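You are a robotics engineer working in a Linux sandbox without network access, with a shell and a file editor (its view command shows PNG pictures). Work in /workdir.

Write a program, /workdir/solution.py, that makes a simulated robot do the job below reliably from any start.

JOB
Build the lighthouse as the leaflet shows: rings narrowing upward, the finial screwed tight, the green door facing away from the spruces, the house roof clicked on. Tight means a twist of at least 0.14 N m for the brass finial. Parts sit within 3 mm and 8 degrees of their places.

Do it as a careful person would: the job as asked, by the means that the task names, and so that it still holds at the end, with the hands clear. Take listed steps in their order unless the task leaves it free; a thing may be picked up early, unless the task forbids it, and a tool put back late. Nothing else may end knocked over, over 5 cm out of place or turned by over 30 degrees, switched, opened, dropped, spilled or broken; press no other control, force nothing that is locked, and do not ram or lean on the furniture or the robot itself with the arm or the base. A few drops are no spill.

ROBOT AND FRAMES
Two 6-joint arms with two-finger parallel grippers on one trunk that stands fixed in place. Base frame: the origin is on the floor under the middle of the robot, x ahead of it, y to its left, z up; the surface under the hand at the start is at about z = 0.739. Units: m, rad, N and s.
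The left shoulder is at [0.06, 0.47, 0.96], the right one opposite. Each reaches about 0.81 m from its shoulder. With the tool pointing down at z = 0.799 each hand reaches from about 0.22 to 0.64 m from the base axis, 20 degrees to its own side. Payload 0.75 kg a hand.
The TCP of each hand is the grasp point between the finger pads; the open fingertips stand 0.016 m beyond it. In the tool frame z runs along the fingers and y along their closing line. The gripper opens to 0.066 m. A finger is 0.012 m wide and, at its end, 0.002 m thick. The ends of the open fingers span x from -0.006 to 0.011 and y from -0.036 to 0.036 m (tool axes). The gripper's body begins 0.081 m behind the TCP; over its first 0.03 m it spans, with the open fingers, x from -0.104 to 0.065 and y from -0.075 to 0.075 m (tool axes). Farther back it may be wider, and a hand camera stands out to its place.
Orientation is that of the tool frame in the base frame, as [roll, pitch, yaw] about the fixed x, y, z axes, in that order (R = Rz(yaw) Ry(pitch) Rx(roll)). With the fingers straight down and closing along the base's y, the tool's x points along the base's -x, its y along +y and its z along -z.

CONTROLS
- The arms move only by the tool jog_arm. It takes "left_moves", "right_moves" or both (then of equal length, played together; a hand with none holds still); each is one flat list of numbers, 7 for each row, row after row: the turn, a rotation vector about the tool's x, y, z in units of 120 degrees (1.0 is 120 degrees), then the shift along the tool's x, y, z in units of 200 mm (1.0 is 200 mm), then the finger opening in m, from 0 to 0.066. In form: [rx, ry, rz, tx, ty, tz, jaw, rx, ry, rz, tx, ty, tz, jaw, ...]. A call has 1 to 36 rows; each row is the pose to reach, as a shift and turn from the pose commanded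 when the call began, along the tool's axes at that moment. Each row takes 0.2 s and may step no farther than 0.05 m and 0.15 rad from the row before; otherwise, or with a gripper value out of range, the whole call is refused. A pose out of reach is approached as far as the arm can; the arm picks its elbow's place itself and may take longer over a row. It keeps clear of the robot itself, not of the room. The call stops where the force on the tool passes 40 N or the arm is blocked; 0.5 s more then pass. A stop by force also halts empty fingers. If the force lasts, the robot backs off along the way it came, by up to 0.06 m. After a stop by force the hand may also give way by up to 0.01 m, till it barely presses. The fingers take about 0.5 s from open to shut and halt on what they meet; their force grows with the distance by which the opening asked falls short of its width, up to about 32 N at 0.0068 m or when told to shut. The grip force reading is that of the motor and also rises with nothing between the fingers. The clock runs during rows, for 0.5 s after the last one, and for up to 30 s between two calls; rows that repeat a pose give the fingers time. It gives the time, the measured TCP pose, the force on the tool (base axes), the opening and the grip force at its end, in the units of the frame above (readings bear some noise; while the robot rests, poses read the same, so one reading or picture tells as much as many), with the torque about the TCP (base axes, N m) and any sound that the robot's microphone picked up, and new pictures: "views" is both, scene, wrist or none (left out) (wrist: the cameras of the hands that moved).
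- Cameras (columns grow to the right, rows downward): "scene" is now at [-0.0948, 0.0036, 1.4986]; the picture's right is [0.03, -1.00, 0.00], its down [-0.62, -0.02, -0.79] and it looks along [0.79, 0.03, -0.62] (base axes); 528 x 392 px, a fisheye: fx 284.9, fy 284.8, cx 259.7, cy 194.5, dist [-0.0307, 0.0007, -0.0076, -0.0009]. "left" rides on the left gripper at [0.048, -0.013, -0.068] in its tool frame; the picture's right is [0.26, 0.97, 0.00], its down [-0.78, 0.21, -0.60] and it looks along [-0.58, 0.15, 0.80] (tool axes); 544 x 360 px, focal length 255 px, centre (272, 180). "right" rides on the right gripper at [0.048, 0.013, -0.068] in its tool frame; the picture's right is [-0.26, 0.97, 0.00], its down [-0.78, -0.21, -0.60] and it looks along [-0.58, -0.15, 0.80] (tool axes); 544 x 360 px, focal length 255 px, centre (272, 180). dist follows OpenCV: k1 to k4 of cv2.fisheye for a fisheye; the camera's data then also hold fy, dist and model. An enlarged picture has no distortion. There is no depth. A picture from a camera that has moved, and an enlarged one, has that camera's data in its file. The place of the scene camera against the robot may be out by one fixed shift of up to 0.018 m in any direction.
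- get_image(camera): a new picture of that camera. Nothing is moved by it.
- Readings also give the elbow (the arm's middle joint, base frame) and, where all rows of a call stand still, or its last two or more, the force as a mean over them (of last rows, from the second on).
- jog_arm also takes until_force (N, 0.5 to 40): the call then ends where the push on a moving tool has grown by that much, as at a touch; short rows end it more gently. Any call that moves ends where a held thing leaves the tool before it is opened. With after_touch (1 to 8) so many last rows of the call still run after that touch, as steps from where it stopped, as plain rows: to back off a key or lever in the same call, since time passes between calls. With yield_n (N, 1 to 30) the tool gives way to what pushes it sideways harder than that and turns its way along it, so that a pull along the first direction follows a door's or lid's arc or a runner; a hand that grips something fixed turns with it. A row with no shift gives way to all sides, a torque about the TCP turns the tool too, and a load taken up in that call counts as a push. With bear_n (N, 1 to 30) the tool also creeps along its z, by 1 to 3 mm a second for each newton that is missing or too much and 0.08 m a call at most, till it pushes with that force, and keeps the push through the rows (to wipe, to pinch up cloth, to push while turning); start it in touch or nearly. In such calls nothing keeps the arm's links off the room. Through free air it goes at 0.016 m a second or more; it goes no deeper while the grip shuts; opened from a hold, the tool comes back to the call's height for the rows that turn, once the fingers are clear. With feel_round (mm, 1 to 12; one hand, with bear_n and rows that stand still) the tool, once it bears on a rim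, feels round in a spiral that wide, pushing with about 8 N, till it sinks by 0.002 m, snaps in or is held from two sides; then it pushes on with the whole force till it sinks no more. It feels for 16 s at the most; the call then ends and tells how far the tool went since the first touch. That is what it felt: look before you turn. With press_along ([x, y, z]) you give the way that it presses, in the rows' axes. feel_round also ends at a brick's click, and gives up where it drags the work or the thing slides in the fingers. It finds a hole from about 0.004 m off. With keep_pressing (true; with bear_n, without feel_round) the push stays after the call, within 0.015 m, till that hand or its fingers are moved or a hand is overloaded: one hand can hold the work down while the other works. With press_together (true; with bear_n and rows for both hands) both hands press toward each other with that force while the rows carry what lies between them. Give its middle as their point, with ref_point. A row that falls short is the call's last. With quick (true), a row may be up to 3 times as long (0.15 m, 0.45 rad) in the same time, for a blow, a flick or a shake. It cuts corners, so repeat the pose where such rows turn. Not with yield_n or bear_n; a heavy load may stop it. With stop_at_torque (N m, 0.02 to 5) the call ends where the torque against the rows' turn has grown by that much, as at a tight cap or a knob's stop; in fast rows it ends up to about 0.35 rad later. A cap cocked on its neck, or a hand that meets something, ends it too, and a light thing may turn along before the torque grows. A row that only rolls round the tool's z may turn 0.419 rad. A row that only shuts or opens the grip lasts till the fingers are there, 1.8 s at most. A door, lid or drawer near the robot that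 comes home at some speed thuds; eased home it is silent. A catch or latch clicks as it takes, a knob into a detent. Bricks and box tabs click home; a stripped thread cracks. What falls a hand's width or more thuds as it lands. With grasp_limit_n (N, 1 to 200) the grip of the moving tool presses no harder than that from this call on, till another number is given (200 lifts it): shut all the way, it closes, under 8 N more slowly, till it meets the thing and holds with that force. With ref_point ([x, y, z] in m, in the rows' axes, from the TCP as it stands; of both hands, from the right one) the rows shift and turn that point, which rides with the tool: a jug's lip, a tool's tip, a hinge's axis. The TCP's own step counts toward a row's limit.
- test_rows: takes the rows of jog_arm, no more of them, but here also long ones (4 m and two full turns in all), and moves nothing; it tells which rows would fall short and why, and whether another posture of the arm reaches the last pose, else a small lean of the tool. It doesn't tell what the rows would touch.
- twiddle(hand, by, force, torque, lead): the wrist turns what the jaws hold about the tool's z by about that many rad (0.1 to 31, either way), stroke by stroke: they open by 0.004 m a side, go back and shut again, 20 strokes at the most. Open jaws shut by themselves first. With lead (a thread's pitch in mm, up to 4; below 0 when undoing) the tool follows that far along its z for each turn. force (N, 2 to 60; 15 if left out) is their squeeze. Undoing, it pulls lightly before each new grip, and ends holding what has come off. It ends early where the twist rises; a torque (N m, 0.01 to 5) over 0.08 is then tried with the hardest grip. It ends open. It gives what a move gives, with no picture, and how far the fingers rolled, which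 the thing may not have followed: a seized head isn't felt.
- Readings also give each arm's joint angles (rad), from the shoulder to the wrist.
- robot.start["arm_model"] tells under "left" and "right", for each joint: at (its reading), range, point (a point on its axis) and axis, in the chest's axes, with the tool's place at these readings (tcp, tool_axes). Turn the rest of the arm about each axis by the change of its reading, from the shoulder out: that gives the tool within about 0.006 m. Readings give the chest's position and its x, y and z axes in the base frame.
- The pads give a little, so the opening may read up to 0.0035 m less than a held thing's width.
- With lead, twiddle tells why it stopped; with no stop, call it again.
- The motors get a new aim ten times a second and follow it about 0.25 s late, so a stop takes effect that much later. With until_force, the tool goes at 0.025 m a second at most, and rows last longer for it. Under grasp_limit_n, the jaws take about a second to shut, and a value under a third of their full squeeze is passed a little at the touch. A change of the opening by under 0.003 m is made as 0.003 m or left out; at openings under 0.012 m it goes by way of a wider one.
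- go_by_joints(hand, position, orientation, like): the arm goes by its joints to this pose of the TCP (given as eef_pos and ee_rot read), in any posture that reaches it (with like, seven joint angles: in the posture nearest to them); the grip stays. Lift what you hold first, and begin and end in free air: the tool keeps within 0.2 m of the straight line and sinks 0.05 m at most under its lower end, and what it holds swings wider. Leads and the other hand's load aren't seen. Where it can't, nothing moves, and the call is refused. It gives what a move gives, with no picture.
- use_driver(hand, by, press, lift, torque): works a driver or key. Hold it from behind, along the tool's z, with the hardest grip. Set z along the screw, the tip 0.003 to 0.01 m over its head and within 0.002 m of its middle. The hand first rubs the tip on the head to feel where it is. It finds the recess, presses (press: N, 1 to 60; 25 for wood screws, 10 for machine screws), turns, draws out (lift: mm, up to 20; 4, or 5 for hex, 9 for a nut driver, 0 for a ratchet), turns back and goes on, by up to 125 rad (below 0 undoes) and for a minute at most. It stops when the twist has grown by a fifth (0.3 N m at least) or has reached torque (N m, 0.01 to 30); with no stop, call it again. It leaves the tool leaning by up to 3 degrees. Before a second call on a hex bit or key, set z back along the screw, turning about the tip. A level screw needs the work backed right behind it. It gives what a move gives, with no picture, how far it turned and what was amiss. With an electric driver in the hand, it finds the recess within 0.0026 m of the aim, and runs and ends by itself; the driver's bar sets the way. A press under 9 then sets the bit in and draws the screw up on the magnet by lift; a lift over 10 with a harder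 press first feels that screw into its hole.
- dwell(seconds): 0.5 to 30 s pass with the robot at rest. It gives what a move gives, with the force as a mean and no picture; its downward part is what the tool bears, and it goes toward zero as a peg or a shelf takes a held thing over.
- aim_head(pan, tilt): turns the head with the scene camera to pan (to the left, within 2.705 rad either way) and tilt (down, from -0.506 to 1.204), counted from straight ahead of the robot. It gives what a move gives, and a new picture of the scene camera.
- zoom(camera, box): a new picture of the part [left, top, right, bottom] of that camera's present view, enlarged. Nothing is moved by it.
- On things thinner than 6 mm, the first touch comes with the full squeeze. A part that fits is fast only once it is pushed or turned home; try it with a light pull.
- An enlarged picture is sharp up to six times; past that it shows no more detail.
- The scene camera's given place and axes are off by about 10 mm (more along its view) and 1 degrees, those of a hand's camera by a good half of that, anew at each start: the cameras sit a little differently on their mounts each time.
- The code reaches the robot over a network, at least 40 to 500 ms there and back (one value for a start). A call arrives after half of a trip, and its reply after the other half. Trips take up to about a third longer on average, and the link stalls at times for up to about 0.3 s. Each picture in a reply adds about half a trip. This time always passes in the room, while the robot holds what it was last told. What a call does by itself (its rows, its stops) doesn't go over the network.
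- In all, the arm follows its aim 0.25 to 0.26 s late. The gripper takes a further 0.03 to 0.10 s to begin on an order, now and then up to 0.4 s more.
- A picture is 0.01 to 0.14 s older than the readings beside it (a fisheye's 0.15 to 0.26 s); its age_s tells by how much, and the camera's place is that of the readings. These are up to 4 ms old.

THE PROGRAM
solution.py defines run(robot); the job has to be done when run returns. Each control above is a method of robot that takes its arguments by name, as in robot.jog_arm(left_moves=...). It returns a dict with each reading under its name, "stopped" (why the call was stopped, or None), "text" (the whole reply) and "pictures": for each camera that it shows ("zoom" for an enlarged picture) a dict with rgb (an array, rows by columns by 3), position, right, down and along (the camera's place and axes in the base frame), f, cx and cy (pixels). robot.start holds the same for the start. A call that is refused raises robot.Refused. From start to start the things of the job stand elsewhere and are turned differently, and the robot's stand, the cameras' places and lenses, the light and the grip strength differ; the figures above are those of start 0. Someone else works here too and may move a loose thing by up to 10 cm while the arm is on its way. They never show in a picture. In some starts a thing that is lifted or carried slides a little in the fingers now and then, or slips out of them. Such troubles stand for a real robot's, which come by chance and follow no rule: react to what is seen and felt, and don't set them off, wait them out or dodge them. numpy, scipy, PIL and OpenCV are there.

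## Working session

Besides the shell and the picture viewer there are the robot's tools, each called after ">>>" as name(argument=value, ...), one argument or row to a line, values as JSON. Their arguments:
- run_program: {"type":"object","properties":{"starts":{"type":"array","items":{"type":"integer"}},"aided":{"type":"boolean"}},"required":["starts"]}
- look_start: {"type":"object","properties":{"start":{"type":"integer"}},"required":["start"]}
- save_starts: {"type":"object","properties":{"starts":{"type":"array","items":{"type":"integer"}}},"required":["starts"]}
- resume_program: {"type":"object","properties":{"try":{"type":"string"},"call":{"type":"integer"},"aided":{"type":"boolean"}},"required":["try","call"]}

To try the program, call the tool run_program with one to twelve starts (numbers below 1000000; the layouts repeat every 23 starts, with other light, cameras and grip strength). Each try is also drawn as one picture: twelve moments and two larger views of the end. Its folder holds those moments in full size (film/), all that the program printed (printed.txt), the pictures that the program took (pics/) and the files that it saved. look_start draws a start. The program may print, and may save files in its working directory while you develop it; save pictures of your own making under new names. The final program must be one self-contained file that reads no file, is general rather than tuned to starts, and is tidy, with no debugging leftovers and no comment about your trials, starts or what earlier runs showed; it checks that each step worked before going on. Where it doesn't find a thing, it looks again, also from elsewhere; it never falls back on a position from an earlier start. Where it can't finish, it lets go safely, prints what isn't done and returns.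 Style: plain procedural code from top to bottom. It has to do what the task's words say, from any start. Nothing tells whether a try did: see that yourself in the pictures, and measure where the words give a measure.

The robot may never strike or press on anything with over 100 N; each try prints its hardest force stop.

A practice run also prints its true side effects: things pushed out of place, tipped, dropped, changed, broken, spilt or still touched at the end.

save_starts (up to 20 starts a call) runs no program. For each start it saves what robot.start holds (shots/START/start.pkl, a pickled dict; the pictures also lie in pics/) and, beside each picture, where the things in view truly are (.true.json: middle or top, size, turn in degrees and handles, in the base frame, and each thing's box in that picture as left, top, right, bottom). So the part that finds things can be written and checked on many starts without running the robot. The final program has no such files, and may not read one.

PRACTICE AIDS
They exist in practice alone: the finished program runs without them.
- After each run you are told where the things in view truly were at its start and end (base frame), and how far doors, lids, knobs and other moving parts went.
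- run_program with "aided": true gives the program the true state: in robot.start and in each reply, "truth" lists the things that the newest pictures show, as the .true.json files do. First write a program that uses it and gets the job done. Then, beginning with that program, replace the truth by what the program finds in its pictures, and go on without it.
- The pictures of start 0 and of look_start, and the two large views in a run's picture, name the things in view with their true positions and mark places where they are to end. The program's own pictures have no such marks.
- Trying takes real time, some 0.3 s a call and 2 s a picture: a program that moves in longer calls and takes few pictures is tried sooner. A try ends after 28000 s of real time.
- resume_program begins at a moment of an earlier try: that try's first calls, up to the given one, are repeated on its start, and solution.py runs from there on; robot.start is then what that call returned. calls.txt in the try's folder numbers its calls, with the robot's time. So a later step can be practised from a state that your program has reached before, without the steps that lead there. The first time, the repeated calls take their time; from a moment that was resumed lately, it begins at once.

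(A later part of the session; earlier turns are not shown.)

>>> run_program(
  starts=[0,3,5,7],
  aided=true,
)

```text
start 0: the program ran to its end; ended at 2058 s after 972 calls; force stops 0; side effects: none; picture: runs/019_start0/film.png
truly, at the start (base frame, m): granite ledge middle [0.473, -0.054, 0.846], turned -55.0 degrees; tower plinth middle [0.434, 0.137, 0.757], turned -179.0 degrees; large red ring middle [0.559, 0.252, 0.766], turned -95.0 degrees; large white ring middle [0.437, 0.394, 0.758], turned -150.0 degrees; medium red ring middle [0.644, 0.14, 0.766], turned -137.0 degrees; medium white ring middle [0.447, 0.23, 0.766], turned 98.0 degrees; small red ring middle [0.68, 0.298, 0.766], turned 96.0 degrees; small white ring middle [0.52, 0.171, 0.766], turned -129.0 degrees; railed gallery middle [0.566, 0.331, 0.765], turned -95.0 degrees; amber lens middle [0.37, -0.293, 0.75], turned -71.0 degrees; lantern window middle [0.329, -0.409, 0.752], turned 48.0 degrees; lantern dome middle [0.677, 0.225, 0.765], turned 168.0 degrees; keeper house middle [0.485, -0.25, 0.773], turned -55.0 degrees; brick chimney middle [0.362, -0.356, 0.755], turned 102.0 degrees; oil shed middle [0.468, -0.388, 0.773], turned 170.0 degrees; toy spruce middle [0.608, -0.255, 0.779], turned -95.0 degrees
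truly, at the end (base frame, m): granite ledge middle [0.404, -0.016, 0.846], turned -26.0 degrees; tower plinth middle [0.349, 0.042, 0.765], turned 170.0 degrees; large red ring middle [0.349, 0.043, 0.781], turned 101.0 degrees; large white ring middle [0.35, 0.042, 0.8], turned -40.0 degrees; medium red ring middle [0.35, 0.042, 0.82], turned 145.0 degrees; medium white ring middle [0.35, 0.042, 0.84], turned 23.0 degrees; small red ring middle [0.35, 0.042, 0.86], turned 81.0 degrees; small white ring middle [0.35, 0.043, 0.88], turned -131.0 degrees; railed gallery middle [0.349, 0.043, 0.899], turned -141.0 degrees; amber lens middle [0.349, 0.043, 0.909], turned -155.0 degrees; lantern window middle [0.349, 0.044, 0.911], turned -131.0 degrees; lantern dome middle [0.35, 0.043, 0.934], turned 129.0 degrees; keeper house middle [0.402, -0.044, 0.772], turned -26.0 degrees; brick chimney middle [0.403, -0.043, 0.812], turned 64.0 degrees; oil shed middle [0.461, -0.086, 0.772], turned -26.0 degrees; toy spruce middle [0.477, 0.008, 0.783], turned -15.0 degrees
973 calls 3472s; 99 ledge moved 3.6; 606 small white ring: it is not where it was; 725 window: it is not where it was; 885 finial: stopped in row 7 (left hand): the held thing left the tool; th

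start 3: the program ran to its end; ended at 3224 s after 1531 calls; force stops 1, the hardest at 42 N; side effects: none; picture: runs/019_start3/film.png
truly, at the start (base frame, m): granite ledge middle [0.499, 0.005, 0.852], turned -91.0 degrees; tower plinth middle [0.419, 0.213, 0.763], turned 71.0 degrees; large red ring middle [0.54, 0.294, 0.767], turned -88.0 degrees; large white ring middle [0.442, 0.384, 0.767], turned -180.0 degrees; medium red ring middle [0.604, 0.216, 0.767], turned 113.0 degrees; medium white ring middle [0.453, 0.291, 0.767], turned -88.0 degrees; small red ring middle [0.657, 0.392, 0.767], turned -57.0 degrees; small white ring middle [0.499, 0.203, 0.767], turned -128.0 degrees; railed gallery middle [0.538, 0.378, 0.767], turned -88.0 degrees; amber lens middle [0.402, -0.365, 0.751], turned -10.0 degrees; lantern window middle [0.398, -0.305, 0.753], turned -82.0 degrees; lantern dome middle [0.631, 0.324, 0.767], turned 90.0 degrees; keeper house middle [0.585, -0.176, 0.775], turned 38.0 degrees; brick chimney middle [0.395, -0.401, 0.756], turned 85.0 degrees; oil shed middle [0.678, -0.448, 0.754], turned -76.0 degrees; toy spruce middle [0.418, -0.176, 0.776], turned 145.0 degrees
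truly, at the end (base frame, m): granite ledge middle [0.252, 0.119, 0.852], turned -94.0 degrees; tower plinth middle [0.287, 0.195, 0.767], turned -124.0 degrees; large red ring middle [0.288, 0.194, 0.783], turned 71.0 degrees; large white ring middle [0.288, 0.194, 0.804], turned 153.0 degrees; medium red ring middle [0.288, 0.195, 0.825], turned -55.0 degrees; medium white ring middle [0.288, 0.195, 0.845], turned 43.0 degrees; small red ring middle [0.287, 0.195, 0.866], turned -67.0 degrees; railed gallery middle [0.287, 0.195, 0.908], turned -122.0 degrees; amber lens middle [0.287, 0.195, 0.919], turned 131.0 degrees; lantern window middle [0.287, 0.196, 0.921], turned 71.0 degrees; lantern dome middle [0.631, 0.324, 0.767], turned 90.0 degrees; keeper house middle [0.224, 0.11, 0.774], turned -94.0 degrees; oil shed middle [0.207, 0.035, 0.774], turned -94.0 degrees; toy spruce middle [0.268, 0.019, 0.786], turned 40.0 degrees; toy spruce middle [0.304, 0.056, 0.786], turned -46.0 degrees; toy spruce middle [0.309, 0.104, 0.786], turned 0.0 degrees
solution.py:2119: RuntimeWarning: invalid value encountered in arccos
  h, k, A = leg_of(part, a, choice); B = leg_of(part, b, choice)[2]; d += f' g{k // 528}.{k % 6}{h[0]}{np.arccos(-A[2, 2] * .99999) / DEG * np.sign(A[2, 0]):.0f}>{np.arccos(-B[2, 2] * .99999) / DEG * np.sign(B[2, 0]):.0f}' + ('R' if b.seat is None else f'G{(b.T - goal_of(w, part))[2, 3] / MM:.0f}' if b.seat is part else 'H')
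1532 calls 4507s; e moved 12.7; 609 bell post: it is nowhere to be seen; 623 ledge moved 80.0; 657 bell post: a pose was out of reach; 705 bell post: a pose was out of reach; 716 left arm: stopped in row 3 (left hand): the force on the tool passed i; 758 bell post: a pose was out of reach; 835 unconfirmed bell post; 873 bell post: stopped in row 32 (left hand): the arm was blocked (arm nea; 891 NOT DONE bell post; t.zoom(camera='scene', box=[int(edge) for edge in (*centre - half, *centre + half)])['pictures']['zoom']
           ~~~~~~~~~~~~^^^^^^^^^^^^^^^^^^^^^^^^^^^^^^^^^^^^^^^^^^^^^^^^^^^^^^^^^^^^^^^^^^^^^^^^^^^^^^
  File "solution.py", line 2063, in f
    if len(LOG) > CAP[0] or t - T0 > CAP[1] or sum('NOT DONE' in x for x in SHORT) >= CAP[2]: raise SystemError('cap')
                                                                                              ^^^^^^^^^^^^^^^^^^^^^^^^
SystemError: cap

start 5: the program ran to its end; ended at 2257 s after 1176 calls; force stops 0; side effects: none; picture: runs/019_start5/film.png
truly, at the start (base frame, m): granite ledge middle [0.477, -0.001, 0.848], turned 2.0 degrees; tower plinth middle [0.369, 0.158, 0.751], turned 117.0 degrees; large red ring middle [0.565, 0.307, 0.763], turned 108.0 degrees; large white ring middle [0.342, 0.449, 0.746], turned 64.0 degrees; medium red ring middle [0.612, 0.228, 0.763], turned -99.0 degrees; medium white ring middle [0.341, 0.29, 0.746], turned 105.0 degrees; small red ring middle [0.598, 0.383, 0.763], turned 152.0 degrees; small white ring middle [0.489, 0.214, 0.763], turned 138.0 degrees; railed gallery middle [0.315, 0.365, 0.745], turned 96.0 degrees; amber lens middle [0.393, -0.233, 0.765], turned -86.0 degrees; lantern window middle [0.448, -0.274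, 0.767], turned -155.0 degrees; lantern dome middle [0.423, 0.305, 0.763], turned -30.0 degrees; keeper house middle [0.541, -0.194, 0.771], turned -87.0 degrees; brick chimney middle [0.367, -0.275, 0.752], turned 12.0 degrees; oil shed middle [0.611, -0.448, 0.749], turned -178.0 degrees; toy spruce middle [0.615, -0.18, 0.778], turned -87.0 degrees
truly, at the end (base frame, m): granite ledge middle [0.392, -0.008, 0.848], turned 30.0 degrees; tower plinth middle [0.308, -0.021, 0.763], turned 122.0 degrees; large red ring middle [0.309, -0.02, 0.779], turned 70.0 degrees; large white ring middle [0.309, -0.02, 0.8], turned 51.0 degrees; medium red ring middle [0.308, -0.02, 0.821], turned -166.0 degrees; medium white ring middle [0.308, -0.021, 0.841], turned -72.0 degrees; small red ring middle [0.309, -0.021, 0.862], turned 135.0 degrees; small white ring middle [0.309, -0.021, 0.883], turned 131.0 degrees; railed gallery middle [0.309, -0.02, 0.903], turned 162.0 degrees; amber lens middle [0.393, -0.233, 0.765], turned -86.0 degrees; lantern window middle [0.448, -0.274, 0.767], turned -155.0 degrees; lantern dome middle [0.423, 0.305, 0.763], turned -30.0 degrees; keeper house middle [0.414, -0.024, 0.77], turned 30.0 degrees; brick chimney middle [0.534, -0.04, 0.741], turned -141.0 degrees; oil shed middle [0.485, 0.002, 0.77], turned 30.0 degrees; toy spruce middle [0.464, 0.061, 0.782], turned -29.0 degrees
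1177 calls 2552s; 111 ledge moved 23.1; 432 unconfirmed chimney; 444 chimney: no grasp leads to its place; 459 chimney: no grasp leads to its place; 474 chimney: no grasp leads to its place; 489 chimney: no grasp leads to its place; 504 chimney: no grasp leads to its place; 519 chimney: no grasp leads to its place; 534 chimney: no grasp leads to its place; 549 chimney: no grasp leads to its place; 552 NOT DONE chimney; 809 gallery: it is not where it was; 861 unconfirmed gallery; 903 gallery: it is nowhere to be seen; 948 gallery: it is nowhere to be seen; 993 gallery: it is nowhere to be seen; 1038 gallery: it is nowhere to be seen; 1083 gallery: it is nowhere to be seen; 1128 gallery: it is nowhere to be seen; 1173 gallery: it is nowhere to be seen; 1176 NOT DONE gallery

start 7: the program ran to its end; ended at 2176 s after 1117 calls; force stops 0; side effects: none; picture: runs/019_start7/film.png
truly, at the start (base frame, m): granite ledge middle [0.493, -0.015, 0.846], turned -86.0 degrees; tower plinth middle [0.437, 0.174, 0.762], turned 111.0 degrees; large red ring middle [0.484, 0.274, 0.766], turned 10.0 degrees; large white ring middle [0.423, 0.381, 0.766], turned 162.0 degrees; medium red ring middle [0.629, 0.154, 0.761], turned -9.0 degrees; medium white ring middle [0.379, 0.261, 0.749], turned 102.0 degrees; small red ring middle [0.63, 0.389, 0.766], turned 153.0 degrees; small white ring middle [0.534, 0.163, 0.766], turned 142.0 degrees; railed gallery middle [0.501, 0.367, 0.765], turned 96.0 degrees; amber lens middle [0.462, -0.334, 0.767], turned 153.0 degrees; lantern window middle [0.437, -0.283, 0.769], turned 37.0 degrees; lantern dome middle [0.572, 0.297, 0.765], turned -33.0 degrees; keeper house middle [0.532, -0.216, 0.773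], turned 76.0 degrees; brick chimney middle [0.383, -0.282, 0.755], turned 180.0 degrees; oil shed middle [0.639, -0.391, 0.773], turned -30.0 degrees; toy spruce middle [0.652, -0.16, 0.774], turned 90.0 degrees
truly, at the end (base frame, m): granite ledge middle [0.425, 0.002, 0.846], turned -44.0 degrees; tower plinth middle [0.391, 0.074, 0.765], turned -152.0 degrees; large red ring middle [0.391, 0.074, 0.781], turned -2.0 degrees; large white ring middle [0.392, 0.075, 0.801], turned -85.0 degrees; medium red ring middle [0.391, 0.075, 0.82], turned 76.0 degrees; medium white ring middle [0.392, 0.074, 0.84], turned 21.0 degrees; small red ring middle [0.392, 0.074, 0.86], turned 107.0 degrees; small white ring middle [0.392, 0.075, 0.88], turned 134.0 degrees; railed gallery middle [0.392, 0.074, 0.899], turned 69.0 degrees; amber lens middle [0.392, 0.074, 0.909], turned 88.0 degrees; lantern window middle [0.392, 0.075, 0.911], turned -97.0 degrees; lantern dome middle [0.392, 0.075, 0.934], turned -100.0 degrees; keeper house middle [0.415, -0.023, 0.772], turned -44.0 degrees; brick chimney middle [0.416, -0.023, 0.813], turned 136.0 degrees; oil shed middle [0.459, -0.081, 0.772], turned -44.0 degrees; toy spruce middle [0.471, 0.035, 0.783], turned 124.0 degrees
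1118 calls 3922s; 99 ledge moved 12.9; 342 unconfirmed shed; 809 dome: no grasp leads to its place; 829 dome: no grasp leads to its place; 849 dome: no grasp leads to its place; 869 dome: no grasp leads to its place; 889 dome: no grasp leads to its place; 909 dome: no grasp leads to its place; 929 dome: no grasp leads to its place; 1116 ledge moved 4.2
```

View /workdir/runs/019_start0/film.png

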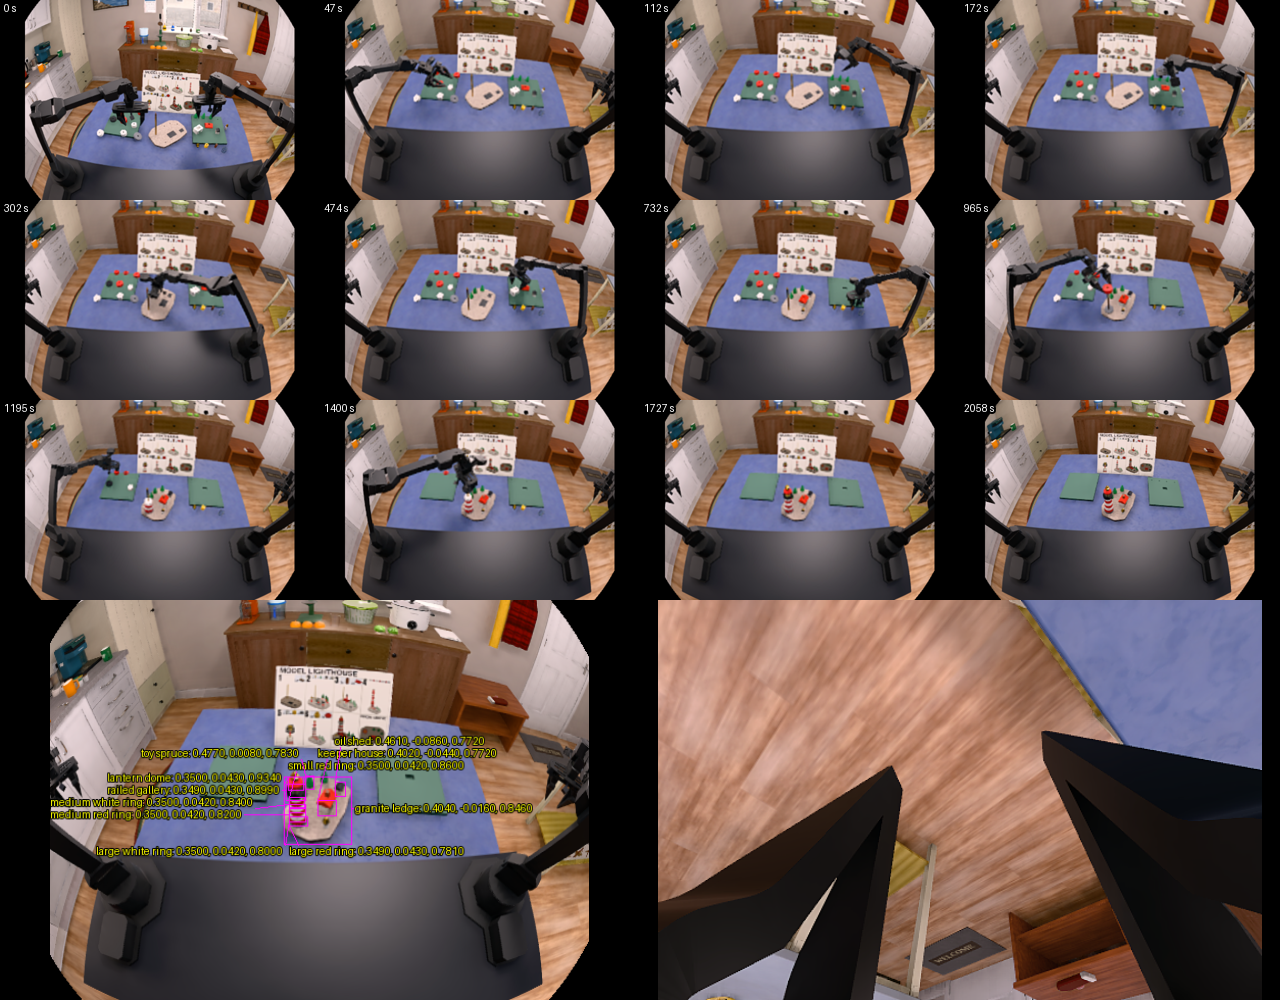

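```bash
cd /workdir; ls runs/019_start0 runs/019_start0/film | head -60; grep -h "=====" runs/019_start0/trace.txt | tr '\n' ';'; echo; grep -h "=====" runs/019_start7/trace.txt | tr '\n' ';'; df -h /workdir | tail -1; du -sh runs
```

```text
runs/019_start0:
calls.txt
film
film.png
ims.pkl
log.pkl
pics
printed.txt
scene.pkl
solution.py
trace.txt
w142.pkl
w180.pkl
w219.pkl
w249.pkl
w283.pkl
w323.pkl
w357.pkl
w394.pkl
w430.pkl
w470.pkl
w504.pkl
w538.pkl
w571.pkl
w604.pkl
w657.pkl
w692.pkl
w723.pkl
w777.pkl
w810.pkl
w84.pkl
w842.pkl
w894.pkl

runs/019_start0/film:
00_0s.png
01_47s.png
02_112s.png
03_172s.png
04_302s.png
05_474s.png
06_732s.png
07_965s.png
08_1195s.png
09_1400s.png
10_1727s.png
11_2058s.png
84 ===== spruce 172s;142 ===== spruce 283s;180 ===== spruce 358s;219 ===== house 428s;249 ===== bell post 474s;283 ===== shed 541s;323 ===== roof 619s;357 ===== chimney 680s;394 ===== plinth 736s;430 ===== large red ring 816s;470 ===== large white ring 951s;504 ===== medium red ring 1040s;538 ===== medium white ring 1120s;571 ===== small red ring 1193s;604 ===== small white ring 1269s;657 ===== gallery 1416s;692 ===== lens 1531s;723 ===== window 1617s;777 ===== dome 1718s;810 ===== finial 1845s;
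84 ===== spruce 163s;141 ===== bell post 264s;174 ===== spruce 326s;223 ===== house 423s;253 ===== spruce 470s;285 ===== shed 520s;354 ===== roof 634s;387 ===== chimney 690s;436 ===== plinth 768s;485 ===== large red ring 899s;519 ===== large white ring 1012s;553 ===== medium red ring 1106s;589 ===== medium white ring 1248s;621 ===== small red ring 1340s;656 ===== small white ring 1471s;689 ===== gallery 1539s;723 ===== lens 1627s;764 ===== window 1884s;807 ===== dome 2170s;981 ===== finial 2558s;/dev/vda        252G  4.9G   77G   6% /
2.3G	runs
```

```bash
cd /workdir; grep -v "  on \|  appr\|sits\|found " runs/019_start3/trace.txt | awk '$1>=80 && $1<=660' | cut -c1-150 | grep -v "let go\|enter q\|inhand\|seat \|grip 0.0[0-9]" | head -120
```

```text
85 plan bell post 1.6  g0.1r-38>-38G0
85 plan spruce 1.7  g0.1r38>38G0
85 plan spruce 1.0  g0.1r-30>-30G0
85 plan spruce 0.7  g0.1r-15>-15G0
85 plan shed 8.7  g2.1r30>-60R g0.1r-33>53G0
85 plan house 3.3  g0.0r-15>-15R g0.0r30>30G0
85 ===== shed 199s
85 tow left [-150.  -15.   -0.] [-0.   0.  48.4] over 1.27>0.02
92 grip 0.0 () gap 8.8 off [-0.5  0.4 -0. ] F [-2.7  2.8  2.6]
102 PRINT ledge moved 16.0
113 towed off by [ 0.5  2.4 -0. ] [ 0.  -0.  -1.5] [0.516, 0.626]
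113 plan shed 8.6  g2.1r-30>-30R g1.0r51>-38G0
115 inspect [ 1.2 -0.3 -0.5] [ 0.  -1.5 -0.9] 0.61 tilt 88
115 plan shed 8.6  g2.1r-24>-23R g1.0r51>-38G0
121 grip 0.0 () gap 35.4 off [-0.6  0.5  0.2] F [-4.6  0.1  1.1]
134 plan shed 2.1  g1.0r51>-38G0
136 inspect [-0.3  0.   0.2] [ -88.6 -156.3    4.1] 0.55 tilt 89
136 plan shed 2.2  g1.0r-59>30G0
138 inspect [ 0.7  0.8 -0.4] [ -87.1 -157.3    0.7] 0.32 tilt 91
138 PRINT shed: it is not where it was
156 plan shed inf 
156 PRINT shed: no grasp leads to its place
171 plan shed 6.6  g1.0r-51>1R g1.0r-59>30G0
173 inspect [12.1 -8.3 -6.3] [-46.3  29.6 169.3] 0.46 tilt 105
173 PRINT shed: it is not where it was
193 inspect [ 7.4 -0.1  2.8] [-154.1   34.7   79.2] 0.67 tilt 73
193 inspect [-3.2  1.   5.9] [1.1 4.5 0.8] 0.66 tilt 162
193 inspect [ 7.4 -0.1  2.8] [-154.1   34.7   79.2] 0.67 tilt 73
195 plan shed inf 
195 PRINT shed: no grasp leads to its place
212 inspect [-13.5   0.9   7.5] [142.6 -58.3 -81.1] 0.65 tilt 153
212 inspect [-13.5   0.9   7.5] [142.6 -58.3 -81.1] 0.65 tilt 153
214 plan shed inf 
214 PRINT shed: no grasp leads to its place
231 inspect [-2.2  1.7  3.7] [-2.2 -0.4 -1.3] 0.68 tilt 161
231 inspect [ 9.1 -1.3 -0.3] [-11.7 -88.4  15.5] 0.68 tilt 76
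231 inspect [ 8.  -1.1  3.2] [ 112.9  -42.4 -132.4] 0.66 tilt 76
231 inspect [ 7.8 -0.8  4. ] [ 109.8  -40.7 -135. ] 0.68 tilt 76
231 inspect [-0.3 -0.1  0.4] [-0.2  0.   0.2] 0.54 tilt 149
233 inspect [-3.2 -7.  -0.1] [  99.6   97.7 -100.8] 0.64 tilt 93
235 plan shed inf 
235 PRINT shed: no grasp leads to its place
252 inspect [-2.8  0.1  4.8] [-4.3 -0.2 -1.6] 0.68 tilt 75
252 inspect [-2.8  1.   4.5] [-1.5 -0.4 -0.4] 0.67 tilt 76
252 inspect [-2.8  0.1  4.8] [-4.3 -0.2 -1.6] 0.68 tilt 75
252 inspect [-2.8  1.   4.5] [-1.5 -0.4 -0.4] 0.67 tilt 76
252 inspect [ 9.7 -1.6 -1.2] [-151.5   31.    91.3] 0.67 tilt 76
252 inspect [10.5 -1.9 -3.6] [152.7 -35.2 -83.3] 0.68 tilt 71
252 inspect [ 2.6  2.6 -4.3] [ 95.4 -14.7  34. ] 0.65 tilt 71
252 inspect [ 9.8 -2.5 -1.8] [-16.1 -89.6  18.4] 0.68 tilt 73
252 inspect [ 5.3 -0.4  3.7] [ 103.7  -43.1 -138.9] 0.64 tilt 83
252 inspect [-2.8  2.1  4.4] [ 0.9 -1.2  0.7] 0.50 tilt 33
252 inspect [ 1.2 -0.4 -2.1] [0.7 0.  0.4] 0.53 tilt 165
252 inspect [ 0.5 -0.3 -1. ] [-0.1  0.8  0.9] 0.52 tilt 168
252 inspect [-1.7  0.5  2.8] [-0.8 -0.8 -0.6] 0.53 tilt 168
252 inspect [2.3 3.5 2.2] [-19.3   5.   86.5] 0.54 tilt 166
254 inspect [-9.1 -1.7  6.8] [  12.6 -174.   -33.5] 0.36 tilt 36
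254 inspect [-9.1 -1.7  6.8] [  12.6 -174.   -33.5] 0.36 tilt 36
254 inspect [-9.1 -1.7  6.8] [  12.6 -174.   -33.5] 0.36 tilt 36
254 inspect [-9.1 -1.7  6.8] [  12.6 -174.   -33.5] 0.36 tilt 36
254 inspect [  9.6 -13.4  -2.7] [ 38.4 -53.4  -9.9] 0.41 tilt 73
254 inspect [  9.6 -13.4  -2.7] [ 38.4 -53.4  -9.9] 0.41 tilt 73
254 inspect [-0.4 -2.1  1.7] [-0.3 -1.7 -1.9] 0.47 tilt 37
254 inspect [-0.4 -2.1  1.7] [-0.3 -1.7 -1.9] 0.47 tilt 37
254 inspect [ 1.5 -4.6  9.3] [  40.8 -168.4  -34.5] 0.43 tilt 37
254 inspect [ 1.5 -4.6  9.3] [  40.8 -168.4  -34.5] 0.43 tilt 37
254 inspect [-0.4 -0.7  2.3] [-2.9 -0.  -0.5] 0.49 tilt 170
254 inspect [-0.1 -2.9  3.5] [-32.   10.4  78.7] 0.52 tilt 23
254 inspect [-0.1 -2.9  3.5] [-32.   10.4  78.7] 0.52 tilt 23
262 inspect [ -7.7 -14.5  13.6] [ 41.3 -69.1  30.5] 0.39 tilt 30
266 inspect [0.  1.3 0.8] [ 1.5 -0.4  0.4] 0.80 tilt 89
268 plan shed 2.2  g1.0r-59>30G0
270 inspect [-0.1  1.8  0.2] [ 0.  -0.   0.2] 0.34 tilt 89
270 plan shed 2.2  g1.0r-59>30G0
276 grip 0.0 () gap 26.6 off [-0.9 -1.1  0.6] F [-4.3  0.6  2.7]
300 confirm False [0.96, 0.82]
300 PRINT unconfirmed shed
312 plan shed 1.3  g1.0r0>0G0
314 inspect [-1.3 -0.7  0.4] [ -0.   -0.  179.7] 0.93 tilt 0
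314 plan shed 0.7  g0.1r-8>-8G0
316 inspect [ 0.6  0.7 -0.1] [ -0.   -0.  179.9] 0.94 tilt 0
316 plan shed 1.3  g1.0r0>0G0
322 grip 0.0 () gap 25.1 off [-0.3  0.3  0.8] F [1.7 0.9 5.9]
354 confirm True [0.93, 0.81]
354 ===== house 1093s
354 plan house 0.9  g0.0r-15>-15G0
356 inspect [-1.1 -0.   0.7] [ 0.  -0.   0.1] 0.92 tilt 0
356 plan house 0.9  g0.0r-15>-15G0
362 grip 0.0 () gap 38.6 off [-2.2 -0.1 -0.6] F [-0.9 -0.7  0.7]
385 confirm True [0.85, 0.77]
385 ===== spruce 1131s
385 plan spruce 1.0  g0.1r-30>-30G0
387 inspect [-0.9  0.6  0.9] [0.  0.  4.2] 0.86 tilt 0
387 plan spruce 1.0  g0.1r-30>-30G0
393 grip 0.0 () gap 26.3 off [-1.3  0.8  0.1] F [-5.2 -1.4  1.3]
458 confirm True [0.9, 0.81]
458 ===== bell post 1251s
458 plan bell post 1.6  g0.1r-30>-30G0
460 inspect [-2.   0.7  1.5] [ 0.  -0.   2.2] 0.85 tilt 0
460 plan bell post 1.7  g0.1r-30>-30G0
466 grip 0.0 () gap 16.4 off [-0.9 -0.1 -0.4] F [-6.9 -2.4  1.3]
490 PRINT ledge moved 8.6
491 confirm False [0.83, 0.17]
491 PRINT unconfirmed bell post
492 PRINT ledge moved 3.1
503 plan bell post 0.7  g0.1r0>0G0
505 inspect [-7.8 -1.2  1. ] [ 4.9  4.5 13. ] 0.02 tilt 7
505 PRINT bell post: it is not where it was
523 PRINT ledge moved 207.3
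524 PRINT ledge moved 8.0
535 plan bell post 0.7  g0.1l0>-0G0
537 inspect [  4.    5.8 -12.4] [ -0.   -0.  -10.5] 0.84 tilt 0
537 plan bell post 0.7  g0.1l0>-0G0
539 inspect [ 25.4  11.7 -63.3] [168.  -63.4  -0.9] 0.00 tilt 179
539 PRINT bell post: it is not where it was
556 PRINT ledge moved 61.7
568 PRINT ledge moved 12.7
585 inspect [ 0.3  0.5 -2.2] [-2.1  1.2  1.4] 0.56 tilt 180
585 inspect [15.9 -1.   1. ] [  12.8 -133.8  117.7] 0.64 tilt 49
585 inspect [-6.1 -1.3 -8.7] [  7.1   3.1 -25.7] 0.47 tilt 53
```

```bash
cd /workdir && cat ims.py; cat cp.py; python3 ims.py 019_start3 113 195
```

```text
import sys,pickle,cv2,numpy as np,glob
# ims.py RUN from to [filter] : overlays of fits between calls
I=pickle.load(open(glob.glob(f'/workdir/runs/*{sys.argv[1]}/ims.pkl')[-1],'rb')); a,b=int(sys.argv[2]),int(sys.argv[3])
ims=[cv2.imdecode(j,1)[...,::-1] for n,t,j in I if a<=n<=b and (len(sys.argv)<5 or any(f in t for f in sys.argv[4:]))][:48]; cols=min(8,len(ims))
ims+=[ims[0]*0]*(-len(ims)%cols); cv2.imwrite('/workdir/tmp/a.png',np.vstack([np.hstack(ims[i:i+cols]) for i in range(0,len(ims),cols)]))
import sys,glob,os,cv2,numpy as np,pickle
# cp.py RUN cols width call|a:b[h] ... : raw pictures of these calls (h: hand cameras only) -> tmp/a.png
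def files(run):
    d=glob.glob(f'/workdir/runs/*{run}')[-1]; L=pickle.load(open(d+'/log.pkl','rb')); out={}; n=0
    fs={int(os.path.basename(f).split('_')[0]):f for f in glob.glob(d+'/pics/*.png')}; fs=[fs[k] for k in sorted(fs)]
    calls=[i for i,l in enumerate(L) if l[2]['pictures']]; out=dict(list(zip(calls[::-1],fs[::-1]))[::-1])
    return out,L
if __name__=='__main__':
    F,L=files(sys.argv[1]); cols,W=int(sys.argv[2]),int(sys.argv[3]); sel=[]
    for a in sys.argv[4:]:
        if ':' in a: lo,hi=map(int,a.rstrip('h').split(':')); sel+=[i for i in F if lo<=i<=hi and not (a[-1]=='h' and 'zoom' in F[i])]
        else: sel.append(int(a))
    H=W*360//544; ims=[]
    for i in sel:
        im=cv2.imread(F[i]); k=min(W/im.shape[1],H/im.shape[0]); im=cv2.resize(im,(int(im.shape[1]*k),int(im.shape[0]*k)),interpolation=cv2.INTER_AREA); c=np.zeros((H,W,3),np.uint8); c[:im.shape[0],:im.shape[1]]=im[:H,:W]
        cv2.putText(c,f'{i} '+os.path.basename(F[i])[:-4],(3,14),0,.45,(0,255,255),1); ims.append(c)
    ims+=[ims[0]*0]*(-len(ims)%cols); cv2.imwrite('/workdir/tmp/a.png',np.vstack([np.hstack(ims[i:i+cols]) for i in range(0,len(ims),cols)]))
```

View /workdir/tmp/a.png

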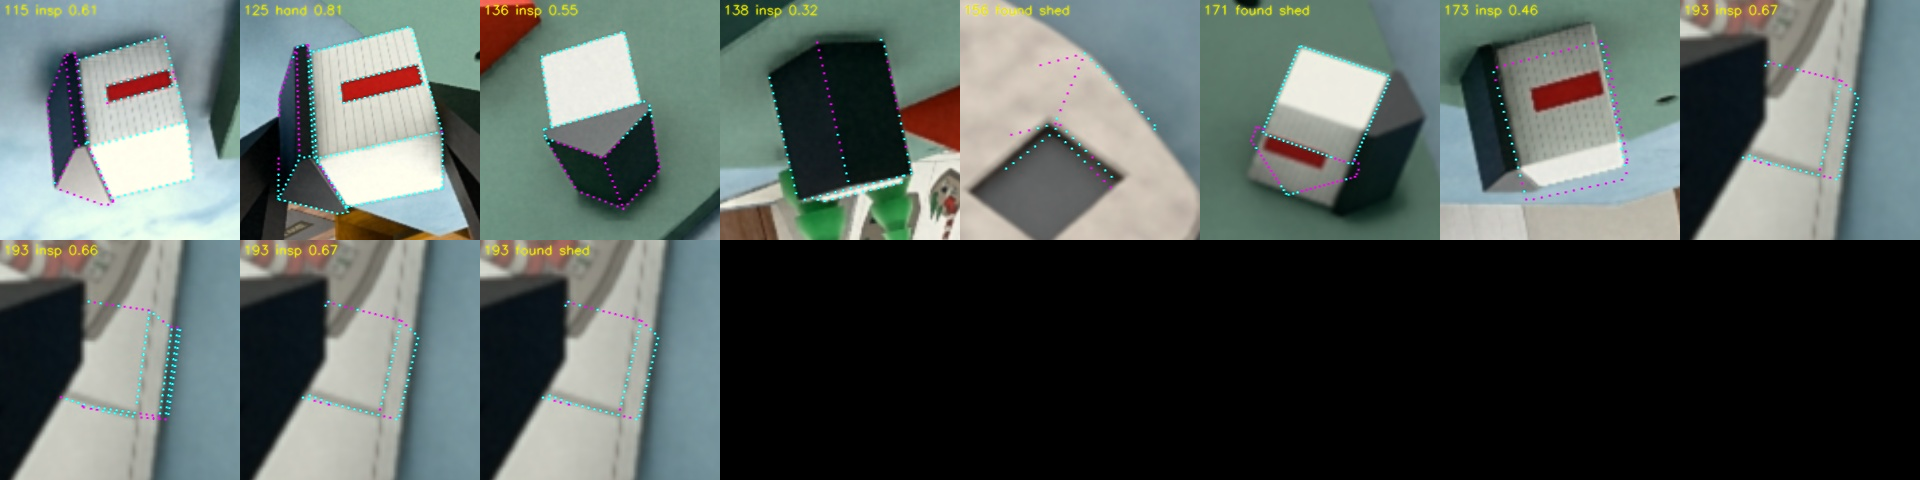

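```bash
cd /workdir && cat src/25_colour.py src/30_fit.py; cat hp.py
```

```text
# ---------------------------------------------------------------- colours

# For each paint, the ranges of log(red/green), log(blue/green) and log(brightness/128).
PAINT = np.float32([ranges for _, ranges in sorted({
    RED: [(0.62, 2.6), (-1.5, 0.15), (-1.1, 0.9)],
    GREEN: [(-2.6, -0.65), (-1.0, -0.38), (-0.8, 0.8)],
    BRASS: [(0.03, 0.42), (-3.0, -0.5), (-1.1, 0.6)],
    AMBER: [(0.03, 0.42), (-3.4, -0.3), (-0.3, 0.9)],
    BRICK: [(0.3, 0.68), (-1.2, -0.23), (-1.0, 0.6)],
    WOOD: [(0.05, 0.35), (-0.9, -0.18), (-1.0, 0.6)],
    BARK: [(0.25, 0.75), (-1.0, -0.2), (-1.4, 0.1)],
    WHITE: [(-0.07, 0.05), (-0.07, 0.04), (-0.25, 0.9)],
    GREY: [(-0.11, 0.0), (-0.01, 0.08), (-0.9, 0.45)],
    BLACK: [(-0.15, 0.06), (-0.06, 0.09), (-3.0, -0.15)],
    STONE: [(0.0, 0.1), (-0.11, -0.02), (0.1, 0.8)],
    SHADE: [(-0.12, 0.2), (-0.2, 0.12), (-1.3, 0.0)],
    MAT: [(-0.45, -0.19), (-0.24, -0.05), (-0.4, 0.5)],
    SHEEN: [(-0.4, 0.6), (-3.0, -0.3), (-3.0, 0.7)],
    DARK: [(-1.2, 0.6), (-0.6, 0.7), (-3.0, -0.55)],
    WIRE: [(-1.2, 0.6), (-0.6, 0.7), (-3.0, -0.3)],
}.items())])
STONE_COLOUR = np.array([205, 195, 182])


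def tone(rgb):
    r, g, b = np.moveaxis(np.log(rgb + np.float32(8)), -1, 0)
    return r - g, b - g, np.maximum(np.maximum(r, g), b) - np.float32(np.log(136))


def likeness(tones, paint):
    """From 0 to 1, how well tones go with a paint; where they are very bright, a sheen may make it paler."""
    pale = np.clip(1.4 - 1.6 * tones[2], 0.5, 1)
    low, high = PAINT[paint, :, 0], PAINT[paint, :, 1]
    red, blue, light = (t - np.clip(t, np.minimum(low[..., k], low[..., k] * pale), np.maximum(high[..., k], high[..., k] * pale))
                        for k, t in enumerate(tones))
    d = (red ** 2 + blue ** 2) / (0.03 + 0.02 * np.exp(-1.5 * tones[2])) ** 2 + (light / 0.2) ** 2
    return 1 / (1 + d * np.sqrt(d))


def prepare(picture, gain=1):
    """A picture made ready for fitting, with the camera's pose as the robot gives it."""
    u, _, v = np.linalg.svd(np.column_stack([picture['right'], picture['down'], picture['along']]))
    return dict(rgb=cv2.GaussianBlur(picture['rgb'] * np.float32(gain) * np.ones(3, np.float32), (0, 0), 0.6), f=picture['f'],
                centre=np.array([picture['cx'], picture['cy']]) - 0.5, given=pose(u @ v, picture['position']))


# ---------------------------------------------------------------- fitting shapes to pictures


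def pixels(pic, points):
    """Columns and rows of points given in the camera's frame."""
    return points[..., :2] / np.maximum(points[..., 2:], 1e-4) * pic['f'] + pic['centre']


def inside(pic, uv, margin=2):
    h, w = pic['rgb'].shape[:2]
    return (uv[..., 0] > margin) & (uv[..., 1] > margin) & (uv[..., 0] < w - 1 - margin) & (uv[..., 1] < h - 1 - margin)


def sample(image, uv):
    uv = np.ascontiguousarray(uv, np.float32)
    return cv2.remap(image, uv, None, cv2.INTER_LINEAR, borderMode=cv2.BORDER_REPLICATE)


def cross(a, b):
    return a[..., [1, 2, 0]] * b[..., [2, 0, 1]] - a[..., [2, 0, 1]] * b[..., [1, 2, 0]]


def hidden(points, mesh, T):
    """Which points (camera frame) have some thickness of the mesh at T in front of them."""
    V = apply(T, mesh['V'])
    flat, spots = V[:, :2] / np.maximum(V[:, 2:], 1e-4), points[:, :2] / points[:, 2:]
    near = ((spots >= flat.min(0)) & (spots <= flat.max(0))).all(1) & (points[:, 2] > V[:, 2].min())
    if not near.any():
        return near
    corners = flat[mesh['F']]
    A = V[mesh['F'][((corners.max(1) >= spots[near].min(0)) & (corners.min(1) <= spots[near].max(0))).all(1)]]
    planes = cross(A, np.roll(A, -1, axis=1))
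    volume = (planes[:, 0] * A[:, 2]).sum(1)
    p = points[near] + 1e-7 * np.array([0.7, 1.3, 0])
    s = [(planes[:, k] * np.sign(volume)[:, None]) @ p.T for k in range(3)]
    face, point = np.nonzero((s[0] > 0) & (s[1] > 0) & (s[2] > 0))
    share = np.abs(volume[face]) / (s[0][face, point] + s[1][face, point] + s[2][face, point])
    depth = np.bincount(point, -np.sign(volume[face]) * np.maximum(1 - share, 0), len(p)) * norm(p, axis=1)
    near[near] = depth > 0.4 * MM
    return near


def outline(pic, mesh, T, others=(), count=250):
    """Points along the visible contours and creases of a mesh, with their normals in the picture."""
    V = apply(T, mesh['V'])
    facing = -(unit(mesh['N'] @ T[:3, :3].T) * unit(V[mesh['F'][:, 0]])).sum(1)[mesh['sides']]
    contour = facing.prod(1) < 0
    ids = np.flatnonzero((contour | (mesh['sharp'] & (facing.min(1) > 0.1))) & (V[mesh['edges'], 2].min(1) > 0.01))
    ends = pixels(pic, V[mesh['edges'][ids]])
    run = np.concatenate([[0], np.cumsum(norm(ends[:, 1] - ends[:, 0], axis=1))])
    at = np.arange(0.7, run[-1], max(2.0, run[-1] / 5000))
    k = np.searchsorted(run, at) - 1
    t = (at - run[k]) / (run[k + 1] - run[k])
    shown = np.flatnonzero(inside(pic, ends[k, 0] + t[:, None] * (ends[k, 1] - ends[k, 0])))
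    stride = len(shown) // (2 * count) + 1
    k, t = k[shown[::stride]], t[shown[::stride]]
    a, b = mesh['edges'][ids[k]].T
    t = t * V[a, 2] / (t * V[a, 2] + (1 - t) * V[b, 2])
    points = mesh['V'][a] + t[:, None] * (mesh['V'][b] - mesh['V'][a])
    wire = mesh['paint'][mesh['sides'][ids[k], 0]] == WIRE  # a wire has two contours, and does not show before its own part
    seen = ~hidden(apply(T, points) * (1 + wire[:, None]), mesh, T) & ~(wire & (np.arange(len(k)) % 2 > 0))
    whole = max(seen.sum(), 1) * len(at) / max(len(shown), 1)
    for other, U in others:
        seen[seen] = ~hidden(apply(T, points[seen]), other, U)
    k, t, points = k[seen], t[seen], points[seen]
    e = ids[k]
    front = facing[e].argmax(1)
    face, back = mesh['sides'][e, front], mesh['sides'][e, 1 - front]
    uv = pixels(pic, apply(T, points))
    normal = unit(ends[k, 1] - ends[k, 0]) @ [[0, 1], [-1, 0]]
    inward = pixels(pic, apply(T, points * 0.99 + 0.01 * mesh['V'][mesh['F'][face]].mean(1))) - uv
    normal *= np.where((normal * inward).sum(1) > 0, -1, 1)[:, None]
    return dict(points=points, uv=uv, normal=normal, edge=e, t=t, inner=mesh['paint'][face],
                outer=np.where(contour[e], -1, mesh['paint'][back]), spacing=stride * max(2.0, run[-1] / 5000),
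                pixel=np.abs(V[:, 2].mean()) / pic['f'], share=len(k) / max(whole, 1))


def edge_worth(line, before, after):
    """How well the colours on the two sides of edges go with an outline's paints."""
    inner, outer = line['inner'][:, None], line['outer'][:, None]
    beyond = likeness(tone(after), np.where(outer < 0, inner, outer))
    worth = (0.04 + 0.96 * likeness(tone(before), inner)) * np.where(outer < 0, 1 - 0.6 * beyond, 0.1 + 0.9 * beyond)
    return np.where(inner == WIRE, 1, worth)


def edge_strength(line, before, at, after):
    """The step in colour across edges, which counts more in the dark; for wires, how much darker they are than both sides."""
    dip, step, light = (v @ np.ones(3, np.float32) for v in (np.minimum(before, after) - at, (after - before) ** 2, before + after))
    return np.where(line['inner'][:, None] == WIRE, np.maximum(dip, 0), np.sqrt(step)) / np.minimum(0.25 + light / 800, 1)


def find_edges(pic, line, reach):
    """For each outline point, the offsets and worths of the three likeliest edges along its normal."""
    steps = np.arange(-int(reach) - 2, int(reach) + 3)
    normal = line['normal'][:, None]
    rays, along = line['uv'][:, None] + steps[:, None] * normal, normal @ [[0, 1], [-1, 0]]
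    span = np.where(line['inner'] == WIRE, max(2.0, 1.4 * MM / line['pixel']), 1)[:, None, None]
    colours = [sum(sample(pic['rgb'], rays + k * span * normal + j * along) for j in (-1, 0, 1)) / 3 for k in range(-2, 3)]
    strength = edge_strength(line, *colours[1:4])
    left, mid, right = strength[:, :-2], strength[:, 1:-1], strength[:, 2:]
    worth = (mid >= left) * (mid > right) * mid ** 2 / (mid ** 2 + 20 ** 2) * edge_worth(line, colours[0], colours[4])[:, 1:-1]
    offset = steps[1:-1] + np.clip((right - left) / np.maximum(4 * mid - 2 * left - 2 * right, 1e-6), -0.5, 0.5)
    best = np.argsort(-worth, axis=1)[:, :3]
    return np.take_along_axis(offset, best, 1), np.take_along_axis(worth, best, 1)


def match(sight, T, slack):
    """Distances (px) from the outline at T to the edges found, their weights, and their slopes against T."""
    pic, line = sight['pic'], sight['line']
    P = apply(T, line['points'])
    gaps = sight['offset'] - ((pixels(pic, P) - line['uv']) * line['normal']).sum(1)[:, None]
    noise = np.hypot(0.5, 0.12 * MM * pic['f'] / P[:, 2])
    chance = sight['worth'] * np.exp(-0.5 * gaps ** 2 / (slack ** 2 + 2 * noise[:, None] ** 2))
    best = chance.argmax(1)
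    gap, chance = gaps[np.arange(len(P)), best], chance.max(1)
    sight['hit'] = chance / (chance + 0.15) * 1.15
    sight['support'] = sight['hit'].mean()
    weight = sight['hit'] / noise ** 2 * min(1, 40 / len(P)) / (1 + 0.2 * slack ** 2)
    pull = np.column_stack([line['normal'], -(line['normal'] * P[:, :2]).sum(1) / P[:, 2]]) * pic['f'] / P[:, 2:]
    slope = pull[:, :, None] * np.column_stack([line['points'], np.ones(len(P))])[:, None]
    return gap, weight, slope.reshape(-1, 12)


def fit(sights, sigma, reaches=(10, 5, 3), x=None):
    """Corrections x, of prior spread sigma, that lay meshes on the edges in their pictures.

    A sight holds pic, mesh, place (x -> pose in the camera's frame) and what may hide the mesh;
    it is given the support that its outline finds. Returns x and its covariance.
    """
    sigma = np.asarray(sigma, float)
    x = np.zeros(len(sigma)) if x is None else np.array(x, float)
    for reach in reaches:
        live = []
        for s in sights:
            T = s['place'](x)
            s['line'], s['support'] = outline(s['pic'], s['mesh'], T, s.get('others', ()), s.get('count', 250)), 0.0
            s['hit'] = np.zeros(len(s['line']['uv']))
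            if len(s['hit']) >= 8:
                s['offset'], s['worth'] = find_edges(s['pic'], s['line'], reach * s.get('wider', 1))
                s['moves'] = np.zeros((12, len(x)))
                for k in s.get('free', range(len(x))):
                    s['moves'][:, k] = (s['place'](x + 1e-6 * (np.arange(len(x)) == k)) - T)[:3].ravel() / 1e-6
                live.append(s)
        for slack in (0.6 * reach, 0.4 * reach, 0.25 * reach, 0.2 * reach):
            H, g = np.diag(sigma ** -2), -x / sigma ** 2
            for s in live:
                gap, weight, slope = match(s, s['place'](x), slack * s.get('wider', 1))
                J = slope @ s['moves']
                H, g = H + J.T @ (J * weight[:, None]), g + J.T @ (gap * weight)
            x = x + np.linalg.solve(H, g)
    return x, inv(H)


def filling(pic, mesh, T, others):
    """How well, from 0 to 1, the colours on the visible faces of a mesh go with their paints, and the area of these."""
    points, face = surface(mesh['V'], mesh['F'], 3.5 * MM)
    P = apply(T, points)
    area = -((mesh['N'][face] @ T[:3, :3].T) * unit(P)).sum(1) * (3.5 * MM) ** 2
    seen = (area > 0) & inside(pic, pixels(pic, P)) & (mesh['paint'][face] != WIRE)
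    for other, U in [(mesh, T), *others]:
        seen[seen] = ~hidden(P[seen], other, U)
    if not seen.any():
        return 1.0, 0.0
    alike = likeness(tone(sample(pic['rgb'], pixels(pic, P[None, seen]))[0]), mesh['paint'][face[seen]])
    return np.average(alike, weights=area[seen]), area[seen].sum()


def slide(pic, mesh, T, reach, depth=0.0, others=(), cells=14):
    """The best score of an outline against edges of its paint, and T moved there, by up to reach across the view and depth along it."""
    line = outline(pic, mesh, T, others, 40)
    if len(line['uv']) < 8:
        return 0.0, T
    P = apply(T, line['points'])
    k = max(1, round(reach / line['pixel'] / cells))
    across, along = (np.arange(-int(r / cell), int(r / cell) + 1) * cell for r, cell in ((reach, k * line['pixel']), (depth, 2 * k * line['pixel'])))
    grid = np.stack(np.meshgrid(across, across, along), -1).reshape(-1, 3)
    moves = grid @ shortest_turn(Z, P.mean(0)).T
    if k not in pic:
        pic[k] = cv2.resize(pic['rgb'], None, fx=1 / k, fy=1 / k, interpolation=cv2.INTER_AREA)
    uv = (pixels(pic, P[:, None] + moves) + 0.5) / k - 0.5
    colours = [sample(pic[k], uv + side * line['normal'][:, None]) for side in (-1.2, 0, 1.2)]
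    step = edge_strength(line, *colours) ** 2
    score = (step / (step + 30 ** 2) * edge_worth(line, colours[0], colours[2])).mean(0)
    score *= 1 - 0.1 * ((grid / [reach, reach, depth + MM]) ** 2).sum(1)
    return score.max(), shifted(T, moves[score.argmax()])


# hand picture of a call in a run: hp(run, call) -> w, arm, pic
import sys,glob,pickle,builtins
sys.path.insert(0,'/workdir')
from solution import *
import solution as S
from cp import files
from PIL import Image
P=builtins.print
S.tr=lambda *a:None
_c={}
def hp(run,call,wcall=None):
    d=glob.glob(f'/workdir/runs/*{run}')[-1]
    if run not in _c: _c[run]=files(run)
    F,L=_c[run]
    ws=sorted(int(f.split('/w')[-1][:-4]) for f in glob.glob(d+'/w[0-9]*.pkl'))
    w=restore(None,d,wcall if wcall is not None else max([k for k in ws if k<=call] or ws[:1]))
    k=call
    while 'left_eef_pos' not in L[k][2]: k-=1
    note(w,L[k][2]); (cam,p),=L[call][2]['pictures'].items(); p=dict(p,rgb=np.array(Image.open(F[call]).convert('RGB')))
    w.truth=L[call][2].get('truth')
    if cam=='zoom': return w,None,dict(prepare(p,w.gain),camera=w.head)
    arm=w.arms[cam]; w.robot=SimpleNamespace(get_image=lambda camera:dict(pictures={camera:p}))
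    return w,arm,hand_picture(w,arm)
def crop(pic,uv,size=420,pad=14,marks=()):
    c=(uv.min(0)+uv.max(0))/2; half=(uv.max(0)-uv.min(0)).max()/2+pad; k=size/2/half; A=np.array([[k,0,size/2-k*c[0]],[0,k,size/2-k*c[1]]])
    im=cv2.warpAffine(pic['rgb'],A,(size,size),flags=cv2.INTER_CUBIC).clip(0,255).astype(np.uint8)
    for p in marks:
        q=A@[*p,1]; cv2.circle(im,(int(q[0]*16),int(q[1]*16)),12,(255,0,255),-1,cv2.LINE_AA,4)
    return im
def sheet(ims,cols,name='/workdir/tmp/a.png'):
    ims=list(ims)+[ims[0]*0]*(-len(ims)%cols); Image.fromarray(np.vstack([np.hstack(ims[i:i+cols]) for i in range(0,len(ims),cols)])).save(name)
```

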